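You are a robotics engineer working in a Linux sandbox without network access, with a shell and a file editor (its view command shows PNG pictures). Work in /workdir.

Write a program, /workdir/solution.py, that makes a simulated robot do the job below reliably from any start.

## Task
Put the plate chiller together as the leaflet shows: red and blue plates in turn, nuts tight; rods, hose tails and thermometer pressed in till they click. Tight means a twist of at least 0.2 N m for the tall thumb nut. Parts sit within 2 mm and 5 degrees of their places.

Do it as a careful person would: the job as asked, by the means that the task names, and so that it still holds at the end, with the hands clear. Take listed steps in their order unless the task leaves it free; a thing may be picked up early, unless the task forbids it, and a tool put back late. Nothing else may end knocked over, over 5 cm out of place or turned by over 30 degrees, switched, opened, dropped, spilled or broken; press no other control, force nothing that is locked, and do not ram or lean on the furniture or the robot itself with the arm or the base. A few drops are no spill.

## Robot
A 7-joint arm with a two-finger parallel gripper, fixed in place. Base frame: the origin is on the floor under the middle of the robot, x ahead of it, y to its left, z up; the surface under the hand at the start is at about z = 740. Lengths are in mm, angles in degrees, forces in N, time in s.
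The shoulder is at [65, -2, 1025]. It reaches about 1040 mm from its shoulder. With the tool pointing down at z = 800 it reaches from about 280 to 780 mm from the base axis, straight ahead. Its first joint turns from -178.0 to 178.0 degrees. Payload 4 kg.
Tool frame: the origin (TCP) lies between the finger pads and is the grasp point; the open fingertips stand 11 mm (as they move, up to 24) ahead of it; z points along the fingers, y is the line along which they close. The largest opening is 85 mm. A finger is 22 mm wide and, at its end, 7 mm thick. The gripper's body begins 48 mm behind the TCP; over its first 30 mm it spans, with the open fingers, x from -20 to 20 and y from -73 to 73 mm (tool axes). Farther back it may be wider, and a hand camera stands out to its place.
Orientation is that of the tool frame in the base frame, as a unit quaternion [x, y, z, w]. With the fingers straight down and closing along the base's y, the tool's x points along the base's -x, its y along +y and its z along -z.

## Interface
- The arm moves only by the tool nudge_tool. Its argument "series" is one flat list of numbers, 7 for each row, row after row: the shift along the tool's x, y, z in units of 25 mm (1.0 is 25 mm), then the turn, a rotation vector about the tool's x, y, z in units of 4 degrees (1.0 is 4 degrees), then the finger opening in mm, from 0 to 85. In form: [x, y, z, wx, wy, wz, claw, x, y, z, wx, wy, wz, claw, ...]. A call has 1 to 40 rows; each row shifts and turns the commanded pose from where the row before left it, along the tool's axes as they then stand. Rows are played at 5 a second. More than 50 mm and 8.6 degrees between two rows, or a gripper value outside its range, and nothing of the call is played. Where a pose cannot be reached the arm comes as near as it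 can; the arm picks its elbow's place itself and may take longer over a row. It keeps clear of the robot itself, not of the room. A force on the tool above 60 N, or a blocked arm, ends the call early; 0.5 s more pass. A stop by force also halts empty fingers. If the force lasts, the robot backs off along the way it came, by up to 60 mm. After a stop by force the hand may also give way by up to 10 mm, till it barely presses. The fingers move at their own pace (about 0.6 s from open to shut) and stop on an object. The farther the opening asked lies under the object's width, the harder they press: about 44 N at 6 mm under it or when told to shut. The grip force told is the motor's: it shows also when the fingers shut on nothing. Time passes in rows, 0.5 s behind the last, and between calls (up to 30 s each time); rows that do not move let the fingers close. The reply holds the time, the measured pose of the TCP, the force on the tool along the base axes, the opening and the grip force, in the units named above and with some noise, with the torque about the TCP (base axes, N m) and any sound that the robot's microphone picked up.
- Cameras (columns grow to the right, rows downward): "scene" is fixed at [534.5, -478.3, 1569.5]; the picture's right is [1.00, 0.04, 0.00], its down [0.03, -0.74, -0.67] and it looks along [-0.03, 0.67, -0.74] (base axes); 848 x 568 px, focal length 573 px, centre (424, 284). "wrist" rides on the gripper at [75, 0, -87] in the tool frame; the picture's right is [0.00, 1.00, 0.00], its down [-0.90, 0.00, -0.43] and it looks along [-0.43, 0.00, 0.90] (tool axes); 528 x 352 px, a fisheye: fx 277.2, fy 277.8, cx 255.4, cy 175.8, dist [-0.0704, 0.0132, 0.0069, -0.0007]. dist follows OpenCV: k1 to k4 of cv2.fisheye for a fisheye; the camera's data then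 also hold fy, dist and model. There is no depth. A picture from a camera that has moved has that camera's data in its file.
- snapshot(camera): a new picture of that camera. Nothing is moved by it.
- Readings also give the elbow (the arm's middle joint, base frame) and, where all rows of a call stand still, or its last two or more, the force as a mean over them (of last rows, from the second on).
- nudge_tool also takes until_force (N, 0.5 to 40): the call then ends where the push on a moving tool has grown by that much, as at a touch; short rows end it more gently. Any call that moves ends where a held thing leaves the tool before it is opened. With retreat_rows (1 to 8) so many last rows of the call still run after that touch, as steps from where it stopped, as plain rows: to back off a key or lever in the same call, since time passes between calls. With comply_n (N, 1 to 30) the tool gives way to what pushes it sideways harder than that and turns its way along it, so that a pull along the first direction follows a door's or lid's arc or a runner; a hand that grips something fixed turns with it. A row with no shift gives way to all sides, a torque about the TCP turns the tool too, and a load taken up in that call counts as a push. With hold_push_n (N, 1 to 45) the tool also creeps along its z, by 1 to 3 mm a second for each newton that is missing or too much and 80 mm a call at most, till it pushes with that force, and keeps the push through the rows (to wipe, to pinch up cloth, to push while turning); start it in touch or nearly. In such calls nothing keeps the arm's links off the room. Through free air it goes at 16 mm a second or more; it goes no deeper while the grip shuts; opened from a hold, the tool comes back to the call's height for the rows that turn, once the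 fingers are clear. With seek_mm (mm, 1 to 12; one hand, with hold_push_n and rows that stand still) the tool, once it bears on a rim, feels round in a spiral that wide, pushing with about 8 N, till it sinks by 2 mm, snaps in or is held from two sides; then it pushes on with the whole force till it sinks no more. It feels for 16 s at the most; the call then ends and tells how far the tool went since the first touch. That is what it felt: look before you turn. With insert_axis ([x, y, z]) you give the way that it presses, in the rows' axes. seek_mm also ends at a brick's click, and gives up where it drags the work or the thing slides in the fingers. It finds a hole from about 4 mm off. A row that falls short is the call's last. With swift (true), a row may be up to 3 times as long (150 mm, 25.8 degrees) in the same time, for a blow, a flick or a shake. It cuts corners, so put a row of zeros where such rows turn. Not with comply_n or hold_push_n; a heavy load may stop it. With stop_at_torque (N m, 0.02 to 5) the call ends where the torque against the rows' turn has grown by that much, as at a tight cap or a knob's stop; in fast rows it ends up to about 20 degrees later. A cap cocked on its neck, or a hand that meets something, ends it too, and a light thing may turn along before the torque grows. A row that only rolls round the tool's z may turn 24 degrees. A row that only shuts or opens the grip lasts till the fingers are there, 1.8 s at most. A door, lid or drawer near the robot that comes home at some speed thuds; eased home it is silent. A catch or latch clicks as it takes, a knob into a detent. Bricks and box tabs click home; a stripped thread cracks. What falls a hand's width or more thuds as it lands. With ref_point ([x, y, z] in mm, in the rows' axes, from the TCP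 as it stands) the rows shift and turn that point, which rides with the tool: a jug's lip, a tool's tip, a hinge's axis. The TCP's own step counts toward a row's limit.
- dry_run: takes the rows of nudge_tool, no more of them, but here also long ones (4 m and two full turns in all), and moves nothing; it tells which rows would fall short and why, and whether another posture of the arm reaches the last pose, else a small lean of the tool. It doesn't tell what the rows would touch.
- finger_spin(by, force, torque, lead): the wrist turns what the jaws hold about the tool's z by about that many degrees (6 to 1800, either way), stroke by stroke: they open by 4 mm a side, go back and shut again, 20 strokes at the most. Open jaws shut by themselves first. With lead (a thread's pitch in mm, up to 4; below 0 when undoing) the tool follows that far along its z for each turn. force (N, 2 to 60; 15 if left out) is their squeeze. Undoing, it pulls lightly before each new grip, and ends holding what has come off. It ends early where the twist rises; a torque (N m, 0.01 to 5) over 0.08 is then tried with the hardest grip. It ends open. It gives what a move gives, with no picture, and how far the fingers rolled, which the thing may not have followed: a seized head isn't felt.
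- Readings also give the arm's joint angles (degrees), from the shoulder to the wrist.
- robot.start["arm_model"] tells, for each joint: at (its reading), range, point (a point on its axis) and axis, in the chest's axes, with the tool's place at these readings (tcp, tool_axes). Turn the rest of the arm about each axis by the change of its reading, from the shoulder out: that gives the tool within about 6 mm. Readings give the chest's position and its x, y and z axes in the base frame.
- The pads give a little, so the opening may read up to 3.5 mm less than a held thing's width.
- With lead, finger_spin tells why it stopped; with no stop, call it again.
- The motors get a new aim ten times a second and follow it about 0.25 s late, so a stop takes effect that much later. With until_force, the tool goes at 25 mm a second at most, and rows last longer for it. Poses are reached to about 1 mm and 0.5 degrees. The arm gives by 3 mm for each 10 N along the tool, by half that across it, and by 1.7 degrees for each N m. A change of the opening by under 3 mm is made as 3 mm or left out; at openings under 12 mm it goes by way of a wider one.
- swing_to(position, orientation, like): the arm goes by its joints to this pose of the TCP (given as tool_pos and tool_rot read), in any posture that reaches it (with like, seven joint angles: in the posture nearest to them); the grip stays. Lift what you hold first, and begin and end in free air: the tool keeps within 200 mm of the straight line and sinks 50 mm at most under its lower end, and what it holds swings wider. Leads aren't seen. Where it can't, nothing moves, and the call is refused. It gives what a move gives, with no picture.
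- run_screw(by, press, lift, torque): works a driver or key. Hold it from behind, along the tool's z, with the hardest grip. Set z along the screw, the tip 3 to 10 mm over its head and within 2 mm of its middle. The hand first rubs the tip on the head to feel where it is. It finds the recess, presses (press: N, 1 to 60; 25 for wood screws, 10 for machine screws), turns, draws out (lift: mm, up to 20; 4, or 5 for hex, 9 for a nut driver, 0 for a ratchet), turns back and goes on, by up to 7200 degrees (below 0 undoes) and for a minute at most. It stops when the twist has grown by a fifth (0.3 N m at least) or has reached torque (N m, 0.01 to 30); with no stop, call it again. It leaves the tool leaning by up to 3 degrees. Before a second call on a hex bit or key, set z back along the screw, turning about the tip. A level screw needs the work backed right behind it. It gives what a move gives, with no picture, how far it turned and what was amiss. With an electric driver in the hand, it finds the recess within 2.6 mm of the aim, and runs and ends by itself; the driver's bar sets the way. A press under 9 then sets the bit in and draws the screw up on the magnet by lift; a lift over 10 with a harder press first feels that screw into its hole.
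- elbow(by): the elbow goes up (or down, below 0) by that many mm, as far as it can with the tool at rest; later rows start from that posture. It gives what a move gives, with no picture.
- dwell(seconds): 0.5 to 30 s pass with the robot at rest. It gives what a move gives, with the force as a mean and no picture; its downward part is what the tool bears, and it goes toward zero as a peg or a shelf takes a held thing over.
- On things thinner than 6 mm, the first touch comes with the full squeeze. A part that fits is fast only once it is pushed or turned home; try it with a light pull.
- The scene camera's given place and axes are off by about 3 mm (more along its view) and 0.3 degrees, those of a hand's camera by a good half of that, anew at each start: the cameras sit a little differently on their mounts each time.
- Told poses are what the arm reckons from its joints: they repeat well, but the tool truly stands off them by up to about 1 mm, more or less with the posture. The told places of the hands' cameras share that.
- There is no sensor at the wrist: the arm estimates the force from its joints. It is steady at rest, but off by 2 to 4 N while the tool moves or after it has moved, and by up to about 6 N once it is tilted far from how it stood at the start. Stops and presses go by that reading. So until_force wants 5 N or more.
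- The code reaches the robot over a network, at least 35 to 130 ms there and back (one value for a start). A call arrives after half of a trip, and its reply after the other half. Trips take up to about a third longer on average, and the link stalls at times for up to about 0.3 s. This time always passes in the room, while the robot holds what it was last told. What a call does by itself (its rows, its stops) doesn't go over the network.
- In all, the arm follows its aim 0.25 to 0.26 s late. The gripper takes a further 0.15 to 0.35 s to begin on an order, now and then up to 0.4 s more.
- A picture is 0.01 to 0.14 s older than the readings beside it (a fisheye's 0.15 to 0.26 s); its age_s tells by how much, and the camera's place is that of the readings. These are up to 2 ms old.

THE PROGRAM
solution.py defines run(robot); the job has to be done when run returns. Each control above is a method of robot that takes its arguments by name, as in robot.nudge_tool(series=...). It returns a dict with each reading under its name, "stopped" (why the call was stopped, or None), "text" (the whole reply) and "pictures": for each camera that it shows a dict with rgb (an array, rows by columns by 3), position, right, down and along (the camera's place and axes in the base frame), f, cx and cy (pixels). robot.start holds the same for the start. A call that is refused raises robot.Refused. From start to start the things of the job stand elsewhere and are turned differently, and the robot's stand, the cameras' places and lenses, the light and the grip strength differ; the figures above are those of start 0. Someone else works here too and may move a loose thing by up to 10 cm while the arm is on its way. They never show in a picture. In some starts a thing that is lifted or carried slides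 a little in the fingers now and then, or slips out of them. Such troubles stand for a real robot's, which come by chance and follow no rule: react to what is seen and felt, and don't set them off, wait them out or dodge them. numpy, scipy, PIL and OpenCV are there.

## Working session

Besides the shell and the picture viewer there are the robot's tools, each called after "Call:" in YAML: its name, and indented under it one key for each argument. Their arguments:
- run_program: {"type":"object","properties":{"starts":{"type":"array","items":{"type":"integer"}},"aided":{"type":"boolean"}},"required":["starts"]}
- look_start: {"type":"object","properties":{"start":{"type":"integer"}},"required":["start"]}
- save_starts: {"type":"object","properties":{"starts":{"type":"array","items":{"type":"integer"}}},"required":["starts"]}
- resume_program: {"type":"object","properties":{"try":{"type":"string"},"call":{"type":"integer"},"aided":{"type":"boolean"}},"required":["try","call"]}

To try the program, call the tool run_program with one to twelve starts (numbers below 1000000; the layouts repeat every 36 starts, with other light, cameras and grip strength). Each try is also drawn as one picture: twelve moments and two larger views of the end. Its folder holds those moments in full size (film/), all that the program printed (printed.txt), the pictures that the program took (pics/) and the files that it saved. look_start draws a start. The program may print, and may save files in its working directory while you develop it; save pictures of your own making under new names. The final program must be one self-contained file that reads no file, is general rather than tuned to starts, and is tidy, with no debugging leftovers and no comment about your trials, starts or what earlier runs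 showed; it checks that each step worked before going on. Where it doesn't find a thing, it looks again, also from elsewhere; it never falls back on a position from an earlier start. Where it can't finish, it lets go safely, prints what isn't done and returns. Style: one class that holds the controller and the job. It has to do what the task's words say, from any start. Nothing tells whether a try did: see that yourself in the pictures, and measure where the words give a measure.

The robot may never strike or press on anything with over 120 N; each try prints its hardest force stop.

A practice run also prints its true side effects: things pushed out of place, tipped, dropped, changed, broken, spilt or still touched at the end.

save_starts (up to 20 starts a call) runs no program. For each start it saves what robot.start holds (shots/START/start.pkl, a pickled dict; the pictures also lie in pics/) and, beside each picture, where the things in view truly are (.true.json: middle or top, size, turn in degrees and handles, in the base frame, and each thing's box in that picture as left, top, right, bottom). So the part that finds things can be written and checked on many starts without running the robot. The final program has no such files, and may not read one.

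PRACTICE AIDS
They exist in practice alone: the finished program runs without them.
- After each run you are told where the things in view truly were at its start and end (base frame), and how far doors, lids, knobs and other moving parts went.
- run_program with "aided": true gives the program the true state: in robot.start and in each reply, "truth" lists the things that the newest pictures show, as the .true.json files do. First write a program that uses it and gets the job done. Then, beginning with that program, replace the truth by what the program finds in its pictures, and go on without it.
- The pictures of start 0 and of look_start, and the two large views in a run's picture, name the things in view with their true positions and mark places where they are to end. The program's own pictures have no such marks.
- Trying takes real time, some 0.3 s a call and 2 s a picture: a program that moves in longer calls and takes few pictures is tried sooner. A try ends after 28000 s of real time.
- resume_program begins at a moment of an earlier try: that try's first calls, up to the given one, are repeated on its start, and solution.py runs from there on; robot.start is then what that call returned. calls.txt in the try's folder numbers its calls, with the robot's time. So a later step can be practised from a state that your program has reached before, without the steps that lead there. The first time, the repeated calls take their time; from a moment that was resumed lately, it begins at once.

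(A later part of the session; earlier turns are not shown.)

```bash
cd /workdir; cat dev/src/40_look.py
```

```text
    # ---- Looking about

    def look(self):
        self.read(self.robot.dwell(seconds=0.5))
        return self.develop(self.robot.snapshot(camera='wrist')['pictures']['wrist'], self.pos, self.axes, self.opening)

    def look_at(self, place, twist=0, distance=220.0, aside=0.0):
        """A picture of the place from above, with the camera's side turned about that far from outwards."""
        azimuth = heading(place - self.shoulder)
        for farther, turned, lean in sorted(product((0, 60, 120), range(-135, 136, 45), (0, 15, 30, 45)),
                                            key=lambda way: way[0] + abs(way[1] - twist) + 2 * way[2]):
            axes = facing(azimuth + turned, lean)
            eye = place - axes @ ((distance + farther) * np.array([-0.24, 0, 0.97]) + [0, aside, 0])
            pos = self.within_reach(eye - axes @ CAMERA_AT, axes)
            if (np.linalg.norm(pos + axes @ CAMERA_AT - eye) < 50 and self.workable(pos, axes) is not None
                    and self.room(pos, axes, 85, self.load()) > 20 and pos[2] > TABLE + 90
                    and gap(np.linspace(place, eye, 80)[3:], self.leaflet).min() > 5):
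                self.travel(pos, axes, None if self.held else 85)
                return self.look()
        raise RuntimeError('there is no free view of the place')

    def sector(self):
        """The directions from the arm's column between which the scene camera shows the green table."""
        view = self.robot.start['pictures']['scene']
        angles, radii = np.meshgrid(np.arange(-170, 171.0), np.arange(250, 800, 10.0))
        points = self.shoulder * [1, 1, 0] + np.stack([radii * np.cos(np.radians(angles)), radii * np.sin(np.radians(angles)),
                                                       np.full_like(radii, TABLE)], -1)
        x, y, z = np.moveaxis((points - view['position']) @ np.array([view['right'], view['down'], view['along']]).T, -1, 0)
        pixels = np.stack([x, y], -1) * view['f'] / np.maximum(z, 1e-3)[..., None] + [view['cx'], view['cy']]
        red, green, blue = (sample(cv2.blur(view['rgb'][..., i].astype(np.float32), (3, 3)), pixels) for i in range(3))
        table = cv2.erode(np.uint8((green > 1.12 * red) & (green > 1.03 * blue) & (green > 30)), np.ones((3, 3))) > 0
        return np.percentile(angles[table], [1, 99]) if table.sum() > 500 else np.array([-80.0, 80.0])

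    def overview(self, shift=0.0):
        """Pictures of the whole table from high up, in an outer and an inner arc."""
        low, high = self.table_sector
        views = []
        for out, height, lean, angles in ((630, 1180, 28, np.linspace(high - 18, low + 18, 4)),
                                          (400, 1150, 18, np.linspace(low + 28, high - 28, 3))):
            for angle in angles + shift:
                axes = facing(angle, lean)
                pos = self.shoulder * [1, 1, 0] + yawed(angle) @ [out, 0, height] - axes @ CAMERA_AT
                if self.table_outline is None and not views:
                    self.swing(pos, axes)
                self.travel(pos, axes, None if self.held else 85)
                views.append(self.look())
        return views

    def survey(self):
        """Finds the leaflet and the kit, and how the wrist camera sits on its mount."""
        self.table_sector = self.sector()
        self.base = self.block = self.cover = None
        views = self.overview()
        self.find_table(views)
        self.leaflet = self.find_leaflet(views)
        self.foot = thing('foot', self.leaflet.pos, yawed(heading(self.leaflet.axes[:, 0])))
        self.parts = [self.leaflet, self.foot]
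        self.note_print(views)
        for shift in (12, -12, None):
            if self.cover is None and not self.take_stock(views, KIT[:1]):
                views += self.calibrate()
            missing = self.take_stock(views)
            if not missing or shift is None:
                break
            views += self.overview(shift)
        self.note_print(views)
        if missing:
            print('Not seen so far:', ', '.join(missing))
        if self.base is None or self.cover is None:
            raise RuntimeError('the base or the pressure plate is not to be seen')

    def take_stock(self, views, kit=KIT):
        """Adds the parts of the kit that are not known yet; tells which are still missing."""
        missing = []
        for kind, colour, count in kit:
            def lacking():
                return count - sum(part.kind == kind and part.colour == colour for part in self.parts)

            self.parts += self.in_block(kind, views)[:lacking()]
            for rests in (RESTS.get(kind)[:1], RESTS[kind]):
                if lacking():
                    self.parts += self.find(kind, colour, views, self.table_window(), lacking(), rests,
                                            RACK_TOP if kind == 'plate' else TABLE)
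            if lacking():
                missing.append(name_of(kind, colour))
            elif kind in ('base', 'block', 'cover'):
                setattr(self, kind, next(part for part in self.parts if part.kind == kind))
        self.parts = [part for part in self.parts if part.kind != 'rack']
        for colour in SOCKETS:
            plates = [part for part in self.parts if part.kind == 'plate' and part.colour == colour]
            if plates:
                ends = max(product(plates, plates), key=lambda pair: level_distance(pair[0].pos, pair[1].pos))
                self.parts.append(resting('rack', (ends[0].pos + ends[1].pos) / 2, plates[0].axes, TABLE, colour))
        return missing

    def in_block(self, kind, views):
        """The rods or the thermometer that stand in holes of the block and are not known yet, best first."""
        found = [thing(kind, point_of(self.block, *hole), self.block.axes) for hole in BLOCK_HOLES.get(kind, []) if self.block]
        for part in found:
            near = self.views_of(centre(part), views)
            if near:
                self.fit(part, near, (1.5, 1.5, 0, 0, 0, 0) if kind == 'rod' else (4, 4, 1, 2, 2, 0))
        return sorted((part for part in found if part.match > LEAST_MATCH[kind] and not self.is_known(part)),
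                      key=lambda part: -part.match)

    def calibrate(self):
        """Looks at the pressure plate from three sides; what the views disagree on is the camera's offset."""
        for _ in range(3):
            views = [self.look_at(self.cover.pos, twist, distance) for twist, distance in ((-90, 215), (0, 280), (90, 215))]
            mount = self.mount
            if self.fit(self.cover, views, reach=(8, 6, 4, 3, 2, 2), calibrate=True) > 0.5:
                return views
            self.mount = mount
            self.search(self.cover)
        raise RuntimeError('the views of the pressure plate do not agree')

    def confirm(self, part, view, riders=()):
        """Sharpens the place of the part and its riders from a new picture, if it is still about where it was."""
        before, best = copy(part), copy(part)
        small = part.kind not in BOXES
        doubt = (3, 3, 0, 0, 0, 0 if small and abs(part.axes[2, 2]) > 0.99 else 1 if riders else 4)
        starts = [(0 * UP, (5, 3, 2, 2)), (0 * UP, (10, 7, 4, 3, 2, 2))]
        starts += [(3.5 * yawed(angle)[:, 0], (5, 3, 2, 2)) for angle in range(0, 360, 90) if small]
        best.match = least = LEAST_MATCH[part.kind] * (0.85 if part.kind in ('nut', 'thermometer') else 1)
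        for shift, reach in starts:
            if best.match < (0.55 if small else 0.45):
                self.carry_along(part, thing(part.kind, before.pos + shift, before.axes), riders)
                match = self.fit(part, [view], doubt, reach, [self.held] if self.held else [], riders)
                if match > best.match and np.linalg.norm(part.pos - before.pos) < (9 if small else 7):
                    best = copy(part)
        self.carry_along(part, best, riders)
        part.match = best.match
        return best.match > least

    def search(self, part):
        """Finds a part that was moved or dropped: round its last place, else on the whole table."""
        place, aside = np.r_[centre(part)[:2], TABLE + 15], (0, 1, -1)[part.searches % 3]
        self.parts = [other for other in self.parts if other is not part]
        try:
            views = self.views_round(place, (45 * aside - 70, 45 * aside + 70), 290)
            leads = self.find_anywhere(part, views, around(place, 230))
            if leads and leads[0].score > 0.35 and not part.searches and level_distance(centre(leads[0]), place) < 60:
                finds = leads[:1]
            else:
                finds = self.follow_up(part, [lead for lead in leads if lead.score > 0.12], aside)
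            if not any(map(is_certain, finds)):
                views += self.overview(8 * aside)
                leads = [lead for lead in self.find_anywhere(part, views, self.table_window())
                         if all(level_distance(centre(lead), centre(find)) > 40 for find in finds)]
                finds += self.follow_up(part, leads, aside)
            if not finds:
                raise RuntimeError(f'a {name_of(part.kind, part.colour)} is not to be seen')
            found = max(finds, key=lambda find: find.score)
            if found.kind == 'rod' and found.axes[:, 2] @ (part.axes[:, 2] + 2 * UP) < -0.8:
                swap_ends(found)
            for other in self.parts:
                if other.kind == found.kind == 'plate' and not other.fixed and gap(centre(found), other) < 0:
                    other.pos, other.axes, other.seen = part.pos, part.axes, False
            part.stays = part.searches > 0 and found.match > 0.4 and np.linalg.norm(found.pos - part.pos) < 5
            lift = 0 if found.axes[2, 2] > 0.97 else np.clip(self.contact(found)[1], 0, 3)
            part.kind, part.pos, part.axes = found.kind, found.pos + lift * UP, found.axes
            part.match, part.seen = found.match, True
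        finally:
            part.searches += 1
            self.parts.append(part)

    def follow_up(self, part, leads, aside):
        """Looks at the best leads from close by, till one is certain; gives what is found at them."""
        finds, large = [], part.kind in BOXES
        for lead in leads[:2]:
            if not any(map(is_certain, finds)):
                views = self.views_round(centre(lead), (-100, 45 * aside, 100), 250 if large else 205 - 20 * aside)
                close = self.find_anywhere(part, views, around(centre(lead), 130 if large else 70), [lead])
                finds += [find for find in close[:1] if find.score > 0.1]
        return finds

    def views_round(self, place, twists, distance):
        """Pictures of a place from several sides, as far as the camera gets there."""
        views = []
        for twist in twists:
            try:
                views.append(self.look_at(place, twist, distance))
            except RuntimeError:
                self.back_off()
        return views

    def find_anywhere(self, part, views, window, leads=()):
        """Finds of a lost part, the best first; a plate whose gasket does not show may lie upside down."""
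        for holder in [other for other in self.parts if other.kind in ('block', 'rack')]:
            self.refind(holder, views)
        found = []
        for kind in PLATES if part.kind in PLATES else [part.kind]:
            if not any(map(is_certain, found)):
                sought = thing(kind, part.pos, part.axes, part.colour)
                sought.searches = part.searches
                found += [find for find in self.find_lost(sought, views, window, [lead for lead in leads if lead.kind == kind])
                          if all(level_distance(find.pos, other.pos) > 50 or other.score < 0.15 for other in found)]
        return spaced(found, lambda find: -find.score)

    def find_lost(self, part, views, window, leads):
        """Finds of a part on the table or a rack, in a hole, or anyhow on other things; the best first."""
        kind, colour = part.kind, part.colour
        odd = [self.unexplained(view, part) for view in views]
        found = self.find(kind, colour, views, window, 2) + self.in_block(kind, views)
        found += self.find(kind, colour, views, window, 2, support=RACK_TOP, covering=[]) if kind == 'plate' else []
        trials = [copy(trial) for trial in [*found, *leads]]
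        if self.seat is not None and self.seat.kind == kind:
            trials += [thing(kind, self.seat.pos + rise * UP, self.seat.axes, colour) for rise in (0, 6)]
        for place in self.blots(part, odd, window):
            near = self.views_of(np.r_[place, TABLE + 40], odd, 4)
            trials += self.hunt(part, near, place) if near else []
        for trial in found:
            trial.match *= 1.2
        found = self.ranked(found + self.fitting(trials, views), odd)
        for stage in range(3 if leads else 1):
            if found and kind not in BOXES and found[0].match < 0.55:
                found = self.ranked(found + self.fitting(self.tumbled(found[0], stage + 3 * part.searches), views), odd)
        return found

    def fitting(self, trials, views):
        """Those of the poses, at any height and slant, whose lines can be brought onto the pictures'."""
        for trial in trials:
            near, trial.match = self.views_of(centre(trial), views, 4), 0.0
            if near and self.fit(trial, near, (6, 6, 8, 10, 10, 10), (8, 5, 3) if trial.kind in BOXES else (5, 3)):
                self.fit(trial, near, (2, 2, 3, 4, 4, 4), (3, 2, 2))
        return [trial for trial in trials if trial.match > 0.8 * LEAST_MATCH[trial.kind]]

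    def ranked(self, finds, views):
        """The best find at each place, by its lines, its tint and how it rests; the best first."""
        for find in finds:
            find.score = find.match * self.stands_out(find, views) / max(1, max(self.contact(find)) / 3)
        return spaced([find for find in finds if find.score > 0.05 and not self.is_known(find)], lambda find: -find.score)

    def tumbled(self, part, seed):
        """The part turned at random about its middle, to tilts like those at which it can lie."""
        random, trials = np.random.default_rng(seed), []
        for yaw in np.arange(0, 360, 9) + random.uniform(0, 9):
            axes = yawed(yaw) @ turn([0, random.choice([tilt for tilt, _ in RESTS[part.kind] if tilt % 180])
                                      + random.normal(0, 8), 0])
            trials.append(thing(part.kind, random.normal(centre(part), 3) - axes @ middle(part.kind), axes, part.colour))
        return trials

    def refind(self, holder, views):
        """Sharpens where the block or a rack lies, and looks round for a block that is not there any more."""
        near, parts, now = self.views_of(centre(holder), views), self.parts, copy(holder)
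        riders = [part for part in parts if holder is self.block and part.kind in BLOCK_HOLES and part.axes[2, 2] > 0.97
                  and gap(part.pos + UP, holder) < 0]
        self.parts = [part for part in parts if not any(part is other for other in [holder] + riders)]
        if near and self.fit(now, near, (6, 6, 0, 0, 0, 3), (8, 5, 3, 2)) < 0.6 and holder is self.block:
            for block in self.find('block', None, views, around(holder.pos, 230), covering=[self.leaflet]):
                now = block if block.match > max(0.55, now.match + 0.1) else now
        self.parts = parts
        if near and now.match > 0.4:
            self.carry_along(holder, now, riders)

    def carry_along(self, holder, now, riders):
        """Moves the holder to its new pose, and what rides on it likewise."""
        rotation, origin = turn(turn_vector(now.axes @ holder.axes.T)), holder.pos
        for part in [holder] + [rider for rider in riders if rider is not holder]:
            part.pos, part.axes = now.pos + rotation @ (part.pos - origin), rotation @ part.axes

    def sight_chiller(self, view):
        """Sharpens where the chiller stands; if it is not there any more, finds it again and tells so."""
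        riders = [part for part in self.parts if part.fixed]
        showing = [part for part in riders if part.kind in ('cover', 'nut')]
        before, back = copy(self.base), (self.aim, self.aim_axes, self.claw)
        if self.confirm(self.base, view, showing):
            now = copy(self.base)
            self.carry_along(self.base, before, showing)
            self.carry_along(self.base, now, riders)
            return True
        views = [self.look_at(before.pos, 0, 330, aside) for aside in (-120, 120)]
        self.carry_along(self.base, self.find_chiller(views, riders), riders)
        if level_distance(self.base.pos, before.pos) > 3 or angle_between(self.base.axes[:, 0], before.axes[:, 0]) > 2:
            return False
        self.travel(*back)
        return True

    def find_chiller(self, views, riders):
        """Where the base stands, with all that is on it already."""
        before, found = copy(self.base), []
        for score, place, yaw in self.candidates('base', None, views, around(before.pos, 280), [self.leaflet], 3,
                                                 RESTS['base'][0], TABLE):
            trial = thing('base', np.r_[place, TABLE], before.axes @ yawed(wrap(yaw - heading(before.axes[:, 0]), 180)))
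            self.carry_along(self.base, trial, riders)
            if self.fit(self.base, views) > LEAST_MATCH['base']:
                found.append((score * self.base.match, copy(self.base)))
            self.carry_along(self.base, trial, [])
            self.carry_along(self.base, before, riders)
        if not found:
            raise RuntimeError('the base is not to be seen')
        return max(found, key=lambda find: find[0])[1]

    def sight_cover(self):
        """Measures from two sides how the pressure plate lies on the stack."""
        views = [self.look_at(self.cover.pos, twist, 200) for twist in (-90, 90)]
        if self.sight_chiller(views[0]):
            self.fit(self.base, views, (2, 2, 0, 0, 0, 1), riders=[self.cover])
            self.fit(self.base, views, (1, 1, 0, 0, 0, 1))
            self.fit(self.cover, views, (1.5, 1.5, 2, 0, 0, 1))

    def sight_hold(self, view):
        """Measures how the part sits in the fingers, where it may have slid down and then swung round their tips."""
        def fitted(slide, swung):
            rotation = turn(swung * self.axes[:, 1])
            trial = thing(part.kind, tips + rotation @ (taken - slide * UP - tips), rotation @ axes, part.colour)
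            self.fit(trial, [view], (1, 1, 2, 4, 4, 0) if swung else HOLD_DOUBT[part.kind])
            trial.score = trial.match - 0.002 * slide - 0.15 * bool(swung)
            return trial

        part, tips = self.held, self.pos + (fingertip(self.opening) - 4) * self.axes[:, 2]
        taken, axes = self.pos + self.axes @ self.first_hold[0], self.axes @ self.first_hold[1]
        best = max((fitted(slide, 0) for slide in range(0, 22, 3)), key=lambda trial: trial.score)
        if part.kind not in BOXES and (best.score < 0.25 or np.linalg.norm(best.pos - taken) > 9):
            best = max([best] + [fitted(*way) for way in product(range(9, 22, 3), (-28, -14, 14, 28))],
                       key=lambda trial: trial.score)
        part.match = best.match
        if best.score > 0.2:
            part.pos, part.axes = best.pos, best.axes
            self.hold(part)
```

```bash
cd /workdir; cat dev/src/50_grip.py
```

```text
    # ---- Gripping

    def rated(self, part, pos, axes, width, cost, give=4.0, racked=False, bite=0.0):
        """The grip at that pose with the opening to come with, or None where there is no room or reach for it."""
        joints = self.workable(pos, axes) if axes[2, 2] < -0.49 else None
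        if (joints is None or self.posture(self.within_reach(pos - 55 * axes[:, 2], axes), axes) is None
                or gap(hand_points(pos, axes, width + 1), part).min() < -1.5):
            return None
        ignore = [part] + [other for other in self.parts if other.kind == 'rack' and racked]
        need, ways = 1.5 + part.misses, []
        for spare in (3.5,) if racked else (16, 10, 7):
            room = self.room(pos, axes, width + spare, ignore=ignore)
            if room > need:
                room = min([room, self.room(pos, axes, width, ignore=ignore)]
                           + [self.room(pos - back * axes[:, 2], axes, width + spare, ignore=ignore) for back in (20, 45, 70)])
            if room > need:
                ways.append((min(room, spare / 2) + spare / 10, room, spare))
            if room > 5:
                break
        if not ways:
            return None
        _, room, spare = max(ways)
        cost += 0.6 * max(0, 10 - room) + 0.5 * (16 - spare)
        cost += abs(joints[6]) / 50 + abs(joints[4]) / 40 + max(0, 30 - joints[5]) / 8
        cost += sum(8 for failed in self.failed_grips
                    if np.linalg.norm(failed.pos - pos) < 10 and np.linalg.norm(turn_vector(failed.axes.T @ axes)) < 13)
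        return SimpleNamespace(pos=pos, axes=axes, width=width, opening=width + spare, cost=cost, give=give, racked=racked,
                               bite=bite)

    def end_grips(self, part):
        """Grips from the part's upper end, with which it can be put in its place; the best first."""
        width, deepest, shallowest, most = END_GRIPS[part.kind]
        slanted = [(slant, 0) for slant in (-8, 8, -16, 16) if abs(slant) <= most]
        shifted = [(0, shift) for shift in (-8, 8, -16, 16) if part.kind == 'plate']
        grips, racked = [], part.kind == 'plate' and abs(part.pos[2] - RACK_TOP) < 2.5 and part.axes[2, 2] > 0.997
        for ways in ([(0, 0)], slanted + shifted) if part.axes[2, 2] > 0.3 else ():
            for turned, (slant, shift) in product(range(0, 360, 180 if part.kind == 'plate' else 15), ways):
                axes = part.axes @ facing(turned, slant)
                for tips in np.arange(deepest, shallowest + 0.1, 2):
                    pos = point_of(part, shift, 0, tips + 8) - axes[:, 2] * (fingertip(width) - 8)
                    cost = tips - deepest + abs(slant + shift) / 4 + (part.kind == 'cover') * abs(wrap(turned, 180)) / 5
                    grip = self.rated(part, pos, axes, width, cost, racked=racked, bite=-tips)
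                    if grip is not None:
                        grips.append(grip)
                        break
            if any(part.kind != 'plate' or grip.bite > 2 for grip in grips):
                break
        return sorted(grips, key=lambda grip: grip.cost)

    def side_grips(self, part, least_slant=0):
        """Grips across a round part that close level, with the fingers upright or leaning; the best first."""
        level = abs(part.axes[2, 2]) > 0.98
        yaws = range(0, 360, 30) if level else heading(part.axes[:, 2]) + np.array([0, 180])
        leans = (-50, -45, -30, 0, 30, 45, 55, 60) if level else range(-50, 61, 5)
        grips, lowest = [], surface(part)[:, 2].min()
        for (rank, (width, along)), yaw, lean in product(enumerate(SIDE_GRIPS[part.kind][:2]), yaws, leans):
            place, axes = point_of(part, 0, 0, along), facing(yaw, lean)
            if abs(slant_in(axes, part)) < least_slant:
                continue
            sin, cos = np.sin(np.radians(abs(lean))), np.cos(np.radians(lean))
            deepest = min(place[2] - lowest - 1.8, width / 2 + 3, 17)
            for depth in np.geomspace(deepest, min(0.7 * deepest, 2.5), 3):
                across = max(0, 11 - depth / (sin + cos)) * min(1, abs(lean) / 30)
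                pos = place - axes @ [-np.sign(lean) * across, 0, fingertip(width) - (depth - (11 - across) * sin) / cos]
                grip = self.rated(part, pos, axes, width, abs(lean) / 10 + 2 * (deepest - depth) + 5 * rank)
                if grip is not None:
                    grips.append(grip)
                    break
        return sorted(grips, key=lambda grip: grip.cost)

    def cramped_grips(self, part):
        """Steep grips on a part that lies close to other things, the best first; also along a tail, by its collar's crown."""
        grips, lowest = [], surface(part)[:, 2].min()
        for flip, lean, x in product((0, 180), (0, -12, 12), (0, -4, 4, -8, 8)):
            for (width, along), y in product(SIDE_GRIPS[part.kind], (0, -2, 2)):
                place, axes = point_of(part, 0, 0, along), facing(heading(part.axes[:, 2]) + flip, lean)
                depth = min(place[2] - lowest - 1.8, width / 2 + 3, 17) - (11 + x * np.sign(lean)) * abs(lean) / 57
                cost = abs(x) / 3 + abs(y) + abs(lean) / 5 + abs(along - 21) / 10
                pos = place - axes @ [x, y, fingertip(width) - depth]
                grips.append(self.rated(part, pos, axes, width, cost))
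            if part.kind == 'tail':
                axes = part.axes @ turn([90, 0, 0])
                axes = turn(axes[:, 1] * (lean + np.degrees(np.arctan2(-axes[2, 0], -axes[2, 2])))) @ axes @ yawed(flip)
                pos = point_of(part, 0, 0, 20) - axes @ [0.75 * x, 0, fingertip(16) + 5.5]
                grips.append(self.rated(part, pos, axes, 16, 5 + 4 * part.misses + abs(x) / 4 + abs(lean) / 5))
        return sorted(filter(None, grips), key=lambda grip: grip.cost)

    def rough_grips(self, part):
        """Grips that close on a small part from any side, and may turn it: steep ones, or else aslant; the best first."""
        grips, points, hub = [], surface(part), point_of(part, 0, 0, SIDE_GRIPS[part.kind][0][1])
        for leans, rolls in (((0, 15), (0, 180)), (range(15, 56, 5), range(0, 360, 30))):
            tools = [facing(yaw, lean) @ yawed(roll) for yaw, lean, roll in product(range(0, 360, 10), leans, rolls)]
            for axes, (place, depth), shift in product([axes for axes in tools if self.workable(hub, axes) is not None],
                                                       ((hub, 7), (centre(part), 4), (centre(part), -8)), (0, -7, 7)):
                tips = place + axes @ [shift, 0, depth]
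                width, offset, doubt = pinch((points - tips) @ axes)
                if 4 < width < 55 and doubt < 12:
                    cost = angle_between(axes[:, 2], -UP) / 5 + abs(shift) / 3 + width / 5 + doubt - depth / 2
                    grips.append(self.rated(part, tips + axes @ [0, offset, -fingertip(width)], axes, width, cost, width - 1))
            if any(grips):
                break
        return sorted(filter(None, grips), key=lambda grip: grip.cost)

    def face_grips(self, plate):
        """Grips on the faces of a plate that stands on edge or leans steeply, which set it upright; the best first."""
        up, across = plate.axes[:, 1] * np.sign(plate.axes[2, 1]), unit(np.cross(UP, plate.axes[:, 0]))
        down, grips = np.cross(across, plate.axes[:, 0]), []
        for side, shift, depth in product((1, -1), (0, -12, 12, -24, 24), (18, 13, 8)) if up @ down < -0.35 else ():
            axes = np.stack([side * np.cross(across, down), side * across, down], 1)
            slope = min(depth / -(up @ down), 40)
            width = 4 + slope * abs(up @ across)
            pos = point_of(plate, shift, 0, 2) + (28 - slope / 2) * up - down * (slope / 2 * (up @ down) + fingertip(width))
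            grips.append(self.rated(plate, pos, axes, width, abs(shift) / 4 + 18 - depth, width - 1))
        return sorted(filter(None, grips), key=lambda grip: grip.cost)

    def edge_grips(self, plate, leans=range(-45, 46, 15), shifts=(0, -25, 25, -50, 50, -70, 70)):
        """Grips on the long edges of a plate that lies anyhow, also aslant and off its middle; the best first."""
        grips, (length, width, _) = [], plate.axes.T
        closings = [width, unit(np.cross(UP, length))] if abs(width[2]) > 0.05 else [width]
        for across, side, lean, shift in product(closings, (1, -1), leans, shifts):
            way = turn(lean * across) @ unit(across * across[2] - UP)
            axes = np.stack([side * np.cross(across, way), side * across, way], 1)
            under = np.cross(length, across) * np.sign(np.cross(length, across) @ way)
            corner = [11 * np.sign(np.round(under @ axes[:, 0], 2)), 0, fingertip(PLATE_WIDTH)]
            rolled = 28 * abs(width @ under)
            for depth in (12, 8, 4, 0.6):
                pos = point_of(plate, shift, 0, 2.1) + (depth + rolled) * under - axes @ corner
                cost = 12 - depth + (abs(lean) + abs(shift) + 2 * rolled) / 6
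                grip = self.rated(plate, pos, axes, PLATE_WIDTH, cost, 55 if rolled > 1 else 4, bite=depth - 2.1)
                if grip is not None and ((surface(plate) - pos) @ way).min() > -46:
                    grips.append(grip)
                    break
        return sorted(grips, key=lambda grip: grip.cost)

    def flipping_grips(self, plate):
        """Grips at one end of an upside-down plate with the fingers leaning towards the other; the best first."""
        if plate.axes[2, 2] < 0.97:
            return []
        grips = self.edge_grips(plate, (-45,), (-65,)) + self.edge_grips(plate, (45,), (65,))
        return sorted(grips, key=lambda grip: grip.cost)

    def working_grips(self, part):
        """Grips with which the part can be put in its place, the best first; a lying rod is taken aslant."""
        grips = [] if part.kind == 'back' else self.end_grips(part)
        if part.kind == 'rod' and not grips:
            return self.side_grips(part, 128)
        return grips

    def take(self, part, grip):
        """Comes up to the part, looks once more from close by, grips it and lifts it."""
        way = grip.axes[:, 2]
        local = (surface(part) - grip.pos) @ grip.axes
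        back = fingertip(grip.width) - local[abs(local[:, 0]) < 25, 2].min() + 12
        on_part = (grip.pos - part.pos) @ part.axes, part.axes.T @ grip.axes
        by_edges = grip.width == PLATE_WIDTH
        self.failed_grips.append(grip)
        self.travel(*self.eased(grip.pos - way * (back + 22), grip.axes), 66 if grip.racked else grip.opening)
        short = self.feel(self.within_reach(grip.pos - way * back, grip.axes), axes=grip.axes)
        edge_on = part.kind in PLATES and not by_edges
        if short > 3 or not (self.confirm(part, self.look()) or edge_on or part.stays):
            part.seen = False
            raise RuntimeError(f'the {name_of(part.kind, part.colour)} is not where it was')
        pos, axes = point_of(part, *on_part[0]), part.axes @ on_part[1]
        self.move(pos - way * (back - 4), axes)
        if grip.racked:
            self.feel(pos + max(0, RACK_TOP - 2.5 - pos[2] + fingertip(grip.width)) * UP)
            self.jaws(grip.opening)
        under = hand_points(pos, axes, grip.width)[:, 2].min() - surface(part)[:, 2].min()
        flat = grip.bite < 2 if by_edges else part.kind == 'rod' and 0 < under < 3
        short = self.feel(pos - 5 * UP, 5.0, 3.0) - 5 if flat else self.feel(pos)
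        past_middle = fingertip(grip.width) - (centre(part) - pos) @ way
        if short > (3 if flat else grip.bite + 1 if by_edges else np.clip(past_middle - 3, 3, 6)):
            part.seen, part.misses = False, part.misses + 1
            raise RuntimeError(f'the fingers met something beside the {name_of(part.kind, part.colour)}')
        self.jaws(0)
        if not grip.width - grip.give < self.opening < (20.5 if part.kind == 'tail' and grip.width < 18 else grip.width + 2.5):
            part.seen, part.misses = False, part.misses + 1
            self.jaws(grip.opening)
            raise RuntimeError(f'the fingers missed the {name_of(part.kind, part.colour)}')
        self.centre_in_jaws(part, pos + (fingertip(grip.width) - 8) * axes[:, 2])
        part.misses, part.searches, part.stays = 0, 0, False
        self.failed_grips.clear()
        self.move(*self.eased(self.aim + 20 * UP, self.aim_axes), step=10)

    def centre_in_jaws(self, part, hub):
        """The closing jaws bring that point of the part to their middle, and the part square to their pads."""
        across = self.axes[:, 1]
        axis = part.axes[:, 2 if part.kind not in PLATES or self.opening < 20 else 1]
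        if abs(axis @ across) > 0.7 or part.kind in PLATES:
            goal = across * np.sign(axis @ across)
        else:
            goal, hub = axis - across * (axis @ across), part.pos + axis * ((hub - part.pos) @ axis)
        rotation = turn(turn_between(axis, goal))
        part.pos = hub + rotation @ (part.pos - hub) - across * ((hub - self.pos) @ across)
        part.axes = rotation @ part.axes
        self.hold(part)
        self.first_hold = self.held_at, self.held_axes

    def free_spots(self, part):
        """Bare places on the table where the arm works well and the part has not been set down yet; the nearest first."""
        spots = self.shoulder * [1, 1, 0] + np.array(list(product(range(-700, 701, 25), range(-700, 701, 25), [TABLE + 6])))
        out = np.hypot(*(spots - self.shoulder)[:, :2].T)
        spots = spots[(out > 300) & (out < 700)]
        border = np.float32(self.table_outline)
        spots = spots[[cv2.pointPolygonTest(border, (float(x), float(y)), True) > 65 for x, y, _ in spots]]
        spots = spots[(spots - self.leaflet.pos) @ self.leaflet.axes[:, 1] < 0]
        for other in self.parts:
            if other is not part:
                spots = spots[gap(spots, other) > (70 if other is self.leaflet else 38)]
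        spots = [spot for spot in spots if all(level_distance(spot, place) > 40 for place in part.set_downs)]
        return sorted(spots, key=lambda spot: level_distance(spot, part.pos))[:120]

    def turning_ways(self, part):
        """Grips, each with a tilt of the tool at which to set the part down again; the best first."""
        def kept(grips):
            return [(grip.cost + 20, grip, np.degrees(np.arcsin(grip.axes[2, 0]))) for grip in grips[:3]]

        grips, ways = self.side_grips(part), kept(self.cramped_grips(part)) if part.axes[2, 2] > -0.98 else []
        for rank, tilt in enumerate(SET_DOWN_TILTS[part.kind]):
            tilting = [(grip.cost + abs(lean) / 10 + 18 * rank, grip, lean)
                       for grip, side in product(grips, (1, -1) if tilt else (1,))
                       for lean in [wrap(side * (180 - tilt) - slant_in(grip.axes, part))] if -50.5 < lean < 60.5]
            for width in {grip.width for grip in grips}:
                ways += sorted((way for way in tilting if way[1].width == width), key=lambda way: way[0])[:5]
        ways = sorted(ways or kept(self.rough_grips(part)), key=lambda way: way[0])
        return [(grip, [0, lean, 0]) for _, grip, lean in ways]

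    def set_down_poses(self, part, grip, tilt, spots):
        """The tool's poses, with room and reach, from which the part is let go on the table; each with the part's pose."""
        at, held_axes = (part.pos - grip.pos) @ grip.axes, grip.axes.T @ part.axes
        load, large = (surface(part) - grip.pos) @ grip.axes, part.kind in BOXES
        for spot, turned in product(spots, (0, 30, -30, 60, -60, 90, -90, 135, -135, 180)):
            axes = facing(heading(grip.axes[:, 0]) + turned) @ turn(tilt)
            trial = resting(part.kind, spot, axes @ held_axes, TABLE, part.colour)
            pos = trial.pos - axes @ at
            fall = max(0, TABLE + 1.3 - hand_points(pos, axes, grip.width)[:, 2].min())
            if fall > (22 if large else 0.5 if trial.axes[2, 2] > 0.9 else 7):
                return
            pos = pos + fall * UP
            joints = self.workable(pos, axes)
            if joints is not None and joints[3] < 128 and all(
                    self.room(pos + shift, axes, grip.width + 16, load) > 10
                    for shift in (0, 25 * UP, -40 * axes[:, 2])):
                yield pos, axes, at_rest(trial)

    def is_handy(self, part):
        """Whether a part that lies so, or a little nearer or farther, can be taken to be fitted, stood up or turned over."""
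        def has_grips(trial):
            if part.kind == 'back':
                return self.flipping_grips(trial)
            return self.end_grips(trial) or (part.kind in ('rod', 'nut', 'tail') and part.axes[2, 2] > -0.5
                                             and self.side_grips(trial, 128))

        outwards = unit((part.pos - self.shoulder) * [1, 1, 0])
        return all(has_grips(thing(part.kind, part.pos + shift * outwards, part.axes)) for shift in (10, -10))

    def plan_turn(self, part, ways, patience=30):
        """Of so many usable ways, a grip and a pose to set the part down from, after which it is handy; or None."""
        spots, plans = self.free_spots(part), []
        others, self.parts = self.parts, [other for other in self.parts if other is not part]
        try:
            for grip, tilt in ways:
                poses = list(islice(self.set_down_poses(part, grip, tilt, spots), 20)) if len(plans) < patience else []
                for pos, axes, trial in poses:
                    if self.is_handy(trial):
                        return grip, pos, axes
                plans += [(grip, pos, axes) for pos, axes, _ in poses[:1]]
        finally:
            self.parts = others
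        return plans[0] if plans else None

    def turn_round(self, part):
        """Sets a part down elsewhere, stands it up or turns it over, to grip it anew; tells whether there was a way to."""
        if part.kind in PLATES:
            flips = self.flipping_grips(part) if part.kind == 'back' else []
            for grip in flips or sorted(self.edge_grips(part) + self.face_grips(part), key=lambda grip: grip.cost):
                self.take(part, grip)
                (self.turn_over if flips else self.put_aside)()
                return True
        elif part.kind != 'cover':
            plan = self.plan_turn(part, self.turning_ways(part))
            if plan:
                self.take(part, plan[0])
                self.set_down(*plan[1:])
                return True
        return False

    def grip(self):
        return SimpleNamespace(pos=self.pos, axes=self.axes, width=self.opening)

    def put_aside(self):
        """Sets the held part down on a bare place: a plate that is held by its faces so that it tips over gasket up."""
        part, slant = self.held, slant_in(self.axes, self.held)
        leans = sorted([wrap(90 - slant), wrap(-90 - slant)], key=abs) if part.kind == 'rod' else [wrap(180 - slant)]
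        tilts = [[0, lean, 0] for lean in (*np.clip(leans, -45, 55), 0, 30, -30)]
        if part.kind in PLATES and self.opening < 20:
            tilts.insert(0, [np.sign(self.held_axes[1, 2]) * (-42 if part.kind == 'plate' else 42), 0, 0])
        plan = self.plan_turn(part, [(self.grip(), tilt) for tilt in tilts], patience=1)
        self.set_down(*plan[1:] if plan else (np.r_[self.aim[:2], TABLE + 30], self.aim_axes))

    def turn_over(self):
        """Stands the held upside-down plate on its far end and lays it down the other way; it swivels between the pads."""
        def arc(length):
            """The tool's places as the hinge comes down round the plate's lower end."""
            return [end - axes @ hinge + length * (np.cos(angle) * UP - np.sin(angle) * ahead)
                    for angle in np.radians(np.linspace(5, 82, 12))]

        back, side = self.held, np.sign(self.axes[2, 0])
        hinge = np.array([-9 * side, 0, fingertip(PLATE_WIDTH) - 2])
        hub, swivel = self.pos + self.axes @ hinge, turn(-85 * side * self.axes[:, 1])
        plate = thing('plate', hub + swivel @ (point_of(back, 0, 0, 4.2) - hub), swivel @ back.axes @ turn([180, 0, 0]))
        reach, back.set_downs = level_distance(back.pos, hub) + 91, []
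        for pos, axes, lies in self.set_down_poses(plate, self.grip(), [0, -50 * side, 0], self.free_spots(back)):
            ahead = unit(axes[:, 2] * [1, 1, 0])
            end = np.r_[(pos + axes @ hinge + reach * ahead)[:2], TABLE]
            if all(self.workable(stop, axes) is not None and self.room(stop, axes, 72) > 10 for stop in arc(reach)):
                self.travel(self.within_reach(arc(reach)[0] + 25 * UP, axes), axes)
                reach += self.feel(arc(reach)[0] - 15 * UP, 6.0, 3.0) - 15
                self.glide([(stop, axes) for stop in arc(reach - 2)], 8, until_force=25)
                back.kind, back.pos, back.axes = lies.kind, lies.pos, lies.axes
                self.release(back)
                back.seen = False
                return
        self.put_aside()

    def set_down(self, pos, axes):
        self.travel(self.within_reach(pos + 24 * UP, axes), axes, floor=TABLE + 20)
        self.feel(pos - 3 * UP, 5.0, 3.0)
        self.move(self.pos + 0.3 * UP)
        self.release(self.held)

    def release(self, part):
        self.jaws(self.opening + 16)
        self.move(self.within_reach(self.aim - 40 * self.aim_axes[:, 2], self.aim_axes), step=15)
        lies = at_rest(part)
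        part.seen = angle_between(lies.axes[:, 2], part.axes[:, 2]) < 4
        part.pos, part.axes = lies.pos, lies.axes
        part.set_downs.append(centre(part))

    def draw_in(self, plates):
        """Slides plates that are out of reach along their rack, while the other plates still weigh the rack down."""
        def lacking(plate):
            return next((length for length in range(0, 300, 6)
                         if level_distance(plate.pos + length * inwards(plate), self.shoulder) < 718), 0)

        def inwards(plate):
            return plate.axes[:, 1] * np.sign(plate.axes[:, 1] @ (self.shoulder - plate.pos))

        far = [plate for plate in plates if level_distance(plate.pos, self.shoulder) > 722]
        for plate in sorted(far, key=lacking):
            way = inwards(plate)
            ahead = [(other.pos - plate.pos) @ way - RACK_PITCH for other in plates
                     if (other.pos - plate.pos) @ way > 20 and abs((other.pos - plate.pos) @ plate.axes[:, 0]) < 170]
            length = min([max(map(lacking, far))] + ahead)
            if length > min(lacking(plate), 30) - 1:
                self.slide(plate, way, length)

    def slide(self, plate, way, length):
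        """Pulls a plate along by its far edge, with fingers that lean outwards and rise a little."""
        if not self.confirm(plate, self.look_at(plate.pos)):
            plate.seen = False
            raise RuntimeError('the gasket plate is not where it was')
        ignore = [plate] + [part for part in self.parts if part.kind == 'rack' or part.kind == 'plate']
        for lean, side in product((15, 22, 29, 36, 42), (1, -1)):
            axes = facing(heading(-side * way), side * lean)
            touch = plate.pos - way * (28 + 5 * np.tan(np.radians(lean))) - 2.5 * UP - axes @ [-11 * side, 0, fingertip(60)]
            stops = [touch - 6 * way + 30 * UP, touch - 6 * way, touch + length * way + 2 * UP]
            if all(self.workable(pos, axes) is not None and self.room(pos, axes, 60, ignore=ignore) > 5 for pos in stops):
                self.travel(stops[0], axes, 60)
                if self.feel(stops[1]) < 3:
                    plate.pos = plate.pos + way * max(0, length - self.feel(stops[2], 10.0, 5.0))
                self.move(self.aim - 4 * way + 8 * UP)
                self.move(self.aim + 30 * UP)
                return

    def loose(self, kind, colour):
        """The parts of that kind that are still to be fitted, looked for again where their place is in doubt."""
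        parts = [part for part in self.parts
                 if name_of(part.kind) == name_of(kind) and colour in (None, part.colour) and not part.fixed]
        for part in parts:
            if not part.seen:
                self.search(part)
        return parts

    def fetch(self, kind, colour):
        """Ends with such a part in the hand, held so that it can be put in its place; what lies on the chiller first."""
        def on_chiller(part):
            return gap(surface(part) * [1, 1, 0] + (TABLE + 5) * UP, self.base).min() < 0

        def order(part):
            out = level_distance(part.pos, self.shoulder)
            return not on_chiller(part), part is not turned, -out if kind == 'plate' else out

        turned = None
        for _ in range(6):
            loose = sorted(self.loose(kind, colour), key=order)
            if not loose:
                self.find_missing(kind, colour)
                continue
            if kind == 'plate':
                self.draw_in(loose)
            for group in [loose] if not on_chiller(loose[0]) else [loose[:1]] + [loose] * (kind != 'plate'):
                for part in group:
                    for grip in self.working_grips(part):
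                        return self.take(part, grip)
                turned = next(filter(self.turn_round, group), None)
                if turned is not None:
                    break
            else:
                loose[0].seen, loose[0].misses = False, 0
                raise RuntimeError(f'there is no way to grip the {name_of(kind, loose[0].colour)}')
        raise RuntimeError(f'no {name_of(kind, colour)} could be taken')

    def find_missing(self, kind, colour):
        """Looks over the whole table, and on top of things, for a part that has not been seen yet."""
        for _, tint, count in (entry for entry in KIT if entry[0] == kind and colour in (None, entry[1])):
            if sum(part.kind == kind and part.colour == tint for part in self.parts) < count:
                part = resting(kind, (self.block or self.base).pos, np.eye(3), TABLE - 60, tint)
                part.seen = False
                return self.search(part)
```

```bash
cd /workdir; cat dev/src/60_job.py
```

```text
    # ---- Putting together

    def seat_pose(self, holder, place, turned):
        """The tool's pose that has the held part upright at a place on the holder."""
        axes = holder.axes @ yawed(turned) @ self.held_axes.T
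        return point_of(holder, *place) - axes @ self.held_at, axes

    def line_up(self, holder, place, entry):
        """Brings the held part to just over where it enters, by sight; gives the tool's pose with the part seated."""
        part = self.held
        self.seat = thing(part.kind, point_of(holder, *place), holder.axes)
        for _ in range(4):
            ways = []
            for turned in range(0, 360, 180 if part.kind in BOXES else 10):
                pos, axes = self.seat_pose(holder, place, turned)
                joints = self.posture(pos, axes)
                if joints is not None:
                    room = 10 if part.kind == 'plate' else self.room(pos, axes, self.opening + 10)
                    ways.append((abs(joints[6]) / 40 - min(room, 10), turned))
            if not ways:
                raise RuntimeError('the chiller is out of reach')
            turned = min(ways)[1]
            pos, axes = self.seat_pose(holder, place, turned)
            over = max(entry + 24, (CARRY_HEIGHT if part.kind in BOXES else 0) - point_of(holder, *place)[2])
            self.travel(pos + over * UP, axes)
            view = self.look()
            if part.kind != 'rod' or self.held_axes[2, 2] > -0.9:
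                self.sight_hold(view)
            if self.sight_chiller(view) and angle_between(part.axes[:, 2], UP) < 6:
                if part.kind == 'rod':
                    self.feel_hold(0.87 * np.array(place))
                pos, axes = self.seat_pose(holder, place, turned)
                self.move(pos + (entry + 8) * UP, axes, 10)
                miss = (point_of(holder, *place) - part.pos) * [1, 1, 0]
                self.move(self.aim + miss - 4 * UP)
                return self.aim * [1, 1, 0] + pos[2] * UP
        raise RuntimeError(f'the {name_of(part.kind, part.colour)} does not line up with its place')

    def feel_hold(self, place):
        """Measures how far the rod stands out of the fingers by touching the base with it, and the rest by sight."""
        spot, rod = point_of(self.base, *place[:2], 15), self.held
        self.move(self.aim + (spot - rod.pos) * [1, 1, 0], step=10)
        if self.feel(self.aim + spot - rod.pos - 22 * UP, 6.0, 4.0) < 2:
            raise RuntimeError('the guide rod does not touch the base')
        rod.pos[2] = spot[2]
        self.hold(rod)
        self.move(self.pos + 8 * UP, step=10)
        if self.held_axes[2, 2] > -0.9:
            view, trial = self.look(), copy(rod)
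            if self.fit(trial, [view], (3, 3, 0, 2, 2, 0), (8, 5, 3, 2, 2)) > LEAST_MATCH['rod']:
                rod.pos, rod.axes = trial.pos, trial.axes
                self.hold(rod)

    def bear_down(self, force, **options):
        self.press(force, insert_axis=(-UP @ self.aim_axes).tolist(), **options)

    def leave(self, part, holder, place, spare=12):
        """Lets go of a part that is in its place, and lifts the hand clear of it."""
        self.jaws(self.opening + spare)
        turned = heading(part.axes[:, 0] @ holder.axes)
        part.pos, part.axes = point_of(holder, *place), holder.axes @ yawed(180 * round(turned / 180))
        part.fixed = True

    def check_seat(self, part):
        """Makes sure that a picture shows the part level, in its place and at its height on the chiller."""
        view = self.look()
        self.sight_chiller(view)
        trial = thing(part.kind, part.pos, part.axes, part.colour)
        self.fit(trial, [view], (1.5, 1.5, 4, 2, 2, 1) if part.kind in BOXES else (1, 1, 2, 0, 0, 0))
        slack = 1 if part.kind in BOXES else 1.6
        if (trial.match < LEAST_MATCH[part.kind] / slack or abs(trial.pos[2] - part.pos[2]) > 3 * slack
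                or level_distance(trial.pos, part.pos) > 2.5 * slack or angle_between(trial.axes[:, 2], UP) > 3):
            part.fixed = part.seen = False
            raise RuntimeError(f'the {name_of(part.kind, part.colour)} does not lie right on the chiller')

    def stack_plate(self, level):
        part, place = self.held, (0, 0, 15 + PLATE_PITCH * level)
        seated = self.line_up(self.base, place, 79 - place[2])
        tips = part.pos[2] - (self.pos[2] - fingertip(self.opening))
        if self.feel(seated + max(-1, tips + 1.5) * UP, 8.0) > 6:
            raise RuntimeError('the gasket plate does not go down the rods')
        self.leave(part, self.base, place, 10)
        self.rise()

    def lay_cover(self):
        part, place = self.held, (0, 0, 15 + PLATE_PITCH * 8)
        seated = self.line_up(self.base, place, 83 - place[2])
        if self.feel(seated - 2 * UP, 12.0) > 10:
            self.bear_down(14, seek_mm=4)
            if self.feel(np.r_[self.aim[:2], seated[2] - 2], 12.0) > 10:
                raise RuntimeError('the pressure plate does not go over the studs')
        self.leave(part, self.base, place)
        self.rise(CARRY_HEIGHT + 50)

    def push_in(self, holder, place):
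        """Pushes the held rod, hose tail or thermometer into its hole; a rod that is upside down is laid aside."""
        part, entry = self.held, ENTRY[self.held.kind]
        seated = self.line_up(holder, place, entry)
        self.clicked = False
        if self.feel(seated - 2 * UP, 7.0, 3.0) > entry - 1 and not self.clicked:
            self.bear_down(10, seek_mm=4)
        if not self.clicked and self.pos[2] - seated[2] < entry - 2 and self.held_axes[2, 2] < -0.9:
            self.feel(np.r_[self.aim[:2], seated[2] - 9], 22.0, 2.0)
        short = 0 if self.clicked else self.pos[2] - seated[2]
        if short > 0.55 * entry or not self.clicked and level_distance(self.pos, seated) > 6.5:
            raise RuntimeError(f'the {name_of(part.kind, part.colour)} does not find its hole')
        if short > WRONG_END and part.kind == 'rod':
            self.rise()
            swap_ends(part)
            self.hold(part)
            self.put_aside()
            raise RuntimeError('the guide rod was upside down')
        self.move(np.r_[self.aim[:2], self.pos[2]])
        self.leave(part, holder, place)
        self.rise(surface(part)[:, 2].max() + entry + 30)

    def press_home(self, part):
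        """Presses on top of a part that has not clicked yet with shut fingers; the grip's friction is often too low."""
        if self.clicked:
            return
        top, entry = np.r_[part.pos[:2], surface(part)[:, 2].max() + fingertip(0)], ENTRY[part.kind]
        self.jaws(0)
        self.move(top + (entry + 3) * UP, turn(-lean_of(self.aim_axes)) @ self.aim_axes, 10)
        self.feel(top - 2 * UP, 7.0, 3.0)
        in_doubt = part.kind == 'rod' and self.held_axes[2, 2] > -0.9 and self.pos[2] - top[2] > WRONG_END
        for force in (25.0, 40.0, 45.0):
            if self.clicked or in_doubt or self.pos[2] < top[2] - 4 or level_distance(self.pos, top) > 5:
                break
            if force > 40:
                self.bear_down(force)
            else:
                self.feel(top - 20 * UP, force, 1.0)
        proud, aside = self.pos[2] - top[2], level_distance(self.pos, top)
        self.move(top + (entry + 10) * UP)
        if not self.clicked and (abs(proud) > 1.5 or aside > 5):
            part.pos = part.pos + max(proud, 0) * UP
            part.fixed, part.seen, part.stays = False, in_doubt, in_doubt
            raise RuntimeError(f'the {name_of(part.kind, part.colour)} did not click')

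    def set_nut(self, stud):
        part, place = self.held, (*stud, 65.3)
        seated = self.line_up(self.base, place, 83 - place[2])
        if self.feel(seated - 2 * UP, 6.0, 3.0) > 9:
            self.bear_down(9, seek_mm=4)
            if self.feel(np.r_[self.aim[:2], seated[2] - 2], 6.0, 3.0) > 9:
                raise RuntimeError('the thumb nut does not go over its stud')
        self.leave(part, self.base, place, 9)
        self.rise(TABLE + 126)

    def grip_nut(self, place):
        """Winds the wrist back for a stroke and shuts the fingers on the knob."""
        self.roll(self.joints[6] - STROKE / 2)
        self.move(place)
        self.jaws(0)
        if not 21 < self.opening < 28:
            raise RuntimeError('the fingers missed the thumb nut')
        self.move(place - 1.2 * UP)

    def run_down(self, nut):
        """Screws a nut down to just above the pressure plate, and notes what twist is read while it runs free."""
        place = self.fingers_on(nut)
        while nut.screwed < FREE_RUN:
            self.grip_nut(place)
            self.roll(STROKE)
            self.idle_twists.append(self.reply['moment'][2])
            self.end_stroke(nut)
        self.fingers_off()

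    def tighten(self, nut):
        """Gives a nut one stroke; it is tight if the twist rises or the pads ride over the knob's ribs, twice over."""
        self.grip_nut(self.fingers_on(nut))
        signs = 0
        for step in range(9):
            if signs < 2:
                before = self.opening
                self.roll(STROKE / 9)
                signs += (self.reply['moment'][2] - np.median(self.idle_twists) > TIGHT
                          or step > 0 and self.opening > before + 0.2)
        self.end_stroke(nut)
        self.fingers_off()
        return signs == 2

    def end_stroke(self, nut):
        self.jaws(34)
        nut.screwed += STROKE
        nut.pos = np.r_[nut.pos[:2], max(nut.pos[2] - THREAD_PITCH * STROKE / 360, self.cover.pos[2] + 9)]

    def fingers_off(self):
        self.rise(TABLE + 126)
        self.roll(self.joints[6] - 20)

    def fingers_on(self, nut):
        """Brings the open fingers round the nut's knob, just above the sockets; gives the tool's place."""
        for _ in range(3):
            over = np.r_[nut.pos[:2], TABLE + 126]
            self.travel(over, facing(heading(over - self.shoulder) + np.clip(self.joints[6], -120, 120)), 36)
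            if self.sight_chiller(self.look()):
                place = np.r_[nut.pos[:2], TABLE + 77.7 + fingertip(25)]
                self.move(np.r_[place[:2], self.aim[2] - 4])
                if self.feel(place) < 3:
                    return place
                self.rise()
        raise RuntimeError('the fingers do not get round the thumb nut')

    def attempt(self, step, tries=3):
        """Does a step, and again from a raised hand if it goes amiss."""
        for left in reversed(range(tries)):
            try:
                return step()
            except (RuntimeError, ValueError, self.robot.Refused) as problem:
                if not left:
                    raise
                print(f'Trying again: {problem}.')
                self.back_off()

    def fell_into_place(self, part):
        """Whether a part that needs no pressing lies just where it was being brought."""
        if self.seat is None or part.kind not in ('plate', 'cover', 'nut'):
            return False
        x, y, z = (part.pos - self.seat.pos) @ self.seat.axes
        askew = abs(wrap(heading(part.axes[:, 0] @ self.seat.axes), 180)) if part.kind in BOXES else 0
        return np.hypot(x, y) < 1.8 and abs(z) < 2.5 and max(askew, angle_between(part.axes[:, 2], UP)) < 2.5

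    def install(self, kind, colour, put_in_place):
        """Fetches a part, puts it in its place and makes sure of it, again if it is lost or does not go in; gives it."""
        def step():
            nonlocal part
            if self.held is None and not (part and part.fixed):
                for part in filter(self.fell_into_place, self.loose(kind, colour)):
                    part.pos, part.axes, part.fixed = self.seat.pos, self.seat.axes, True
                    return part
                self.fetch(kind, colour)
            if self.held is not None:
                part = self.held
                put_in_place()
            (self.press_home if kind in ENTRY else self.check_seat)(part)
            return part

        self.seat = part = None
        return self.attempt(step, 12)

    def back_off(self):
        """Opens fingers that hold nothing, and lifts the hand."""
        if self.held is None and self.reply['gripper_force'] > 5:
            self.jaws(self.opening + 12)
        height = np.clip(self.aim[2] + 15, CARRY_HEIGHT + 40, max(self.aim[2], CARRY_HEIGHT + 120))
        self.glide([self.eased(np.r_[self.aim[:2], height], self.aim_axes)], 15)

    def fit_rods(self):
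        for hole in ROD_HOLES:
            self.install('rod', None, lambda: self.push_in(self.base, (*hole, 3.5)))

    def fit_plates(self):
        for level in range(8):
            self.install('plate', ('red', 'blue')[level % 2], lambda: self.stack_plate(level))

    def fit_cover(self):
        self.install('cover', None, self.lay_cover)

    def fit_nuts(self):
        """All nuts are run down first and then tightened crosswise by turns, so that the pressure plate stays level."""
        nuts = []
        for stud in STUDS:
            nuts.append(self.install('nut', None, lambda: self.set_nut(stud)))
            self.attempt(lambda: self.run_down(nuts[-1]))
        for _ in range(3):
            slack = nuts
            for _ in range(10):
                slack = [nut for nut in slack if not self.attempt(lambda: self.tighten(nut))]
            if slack:
                raise RuntimeError('a thumb nut does not get tight')

    def fit_tails(self):
        def push_tail():
            seated = [part.pos for part in self.parts if part.kind == 'tail' and part.fixed]
            free = [socket for socket in SOCKETS[self.held.colour]
                    if all(level_distance(point_of(self.cover, *socket, 0), pos) > 10 for pos in seated)]
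            self.push_in(self.cover, (*free[-1], 13))

        self.attempt(self.sight_cover)
        for _ in range(4):
            self.install('tail', None, push_tail)

    def fit_thermometer(self):
        self.install('thermometer', None, lambda: self.push_in(self.cover, (0, 0, 10.5)))

    def let_go(self):
        """Sets down whatever is still in the hand, and lifts the hand clear."""
        self.back_off()
        if self.held is not None:
            self.put_aside()
        self.rise(TABLE + 220)

    def run(self):
        steps = [('finding the kit', lambda: self.attempt(self.survey)), ('guide rods', self.fit_rods),
                 ('gasket plates', self.fit_plates), ('pressure plate', self.fit_cover), ('thumb nuts', self.fit_nuts),
                 ('hose tails', self.fit_tails), ('thermometer', self.fit_thermometer)]
        try:
            while steps:
                steps[0][1]()
                steps.pop(0)
            print('The plate chiller is put together.')
        except Exception as problem:
            print(f'Stopped: {problem}. Not done:', ', '.join(name for name, _ in steps))
        try:
            self.attempt(self.let_go)
        except Exception as problem:
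            print(f'The hand could not be cleared: {problem}.')


def run(robot):
    ChillerAssembly(robot).run()
```

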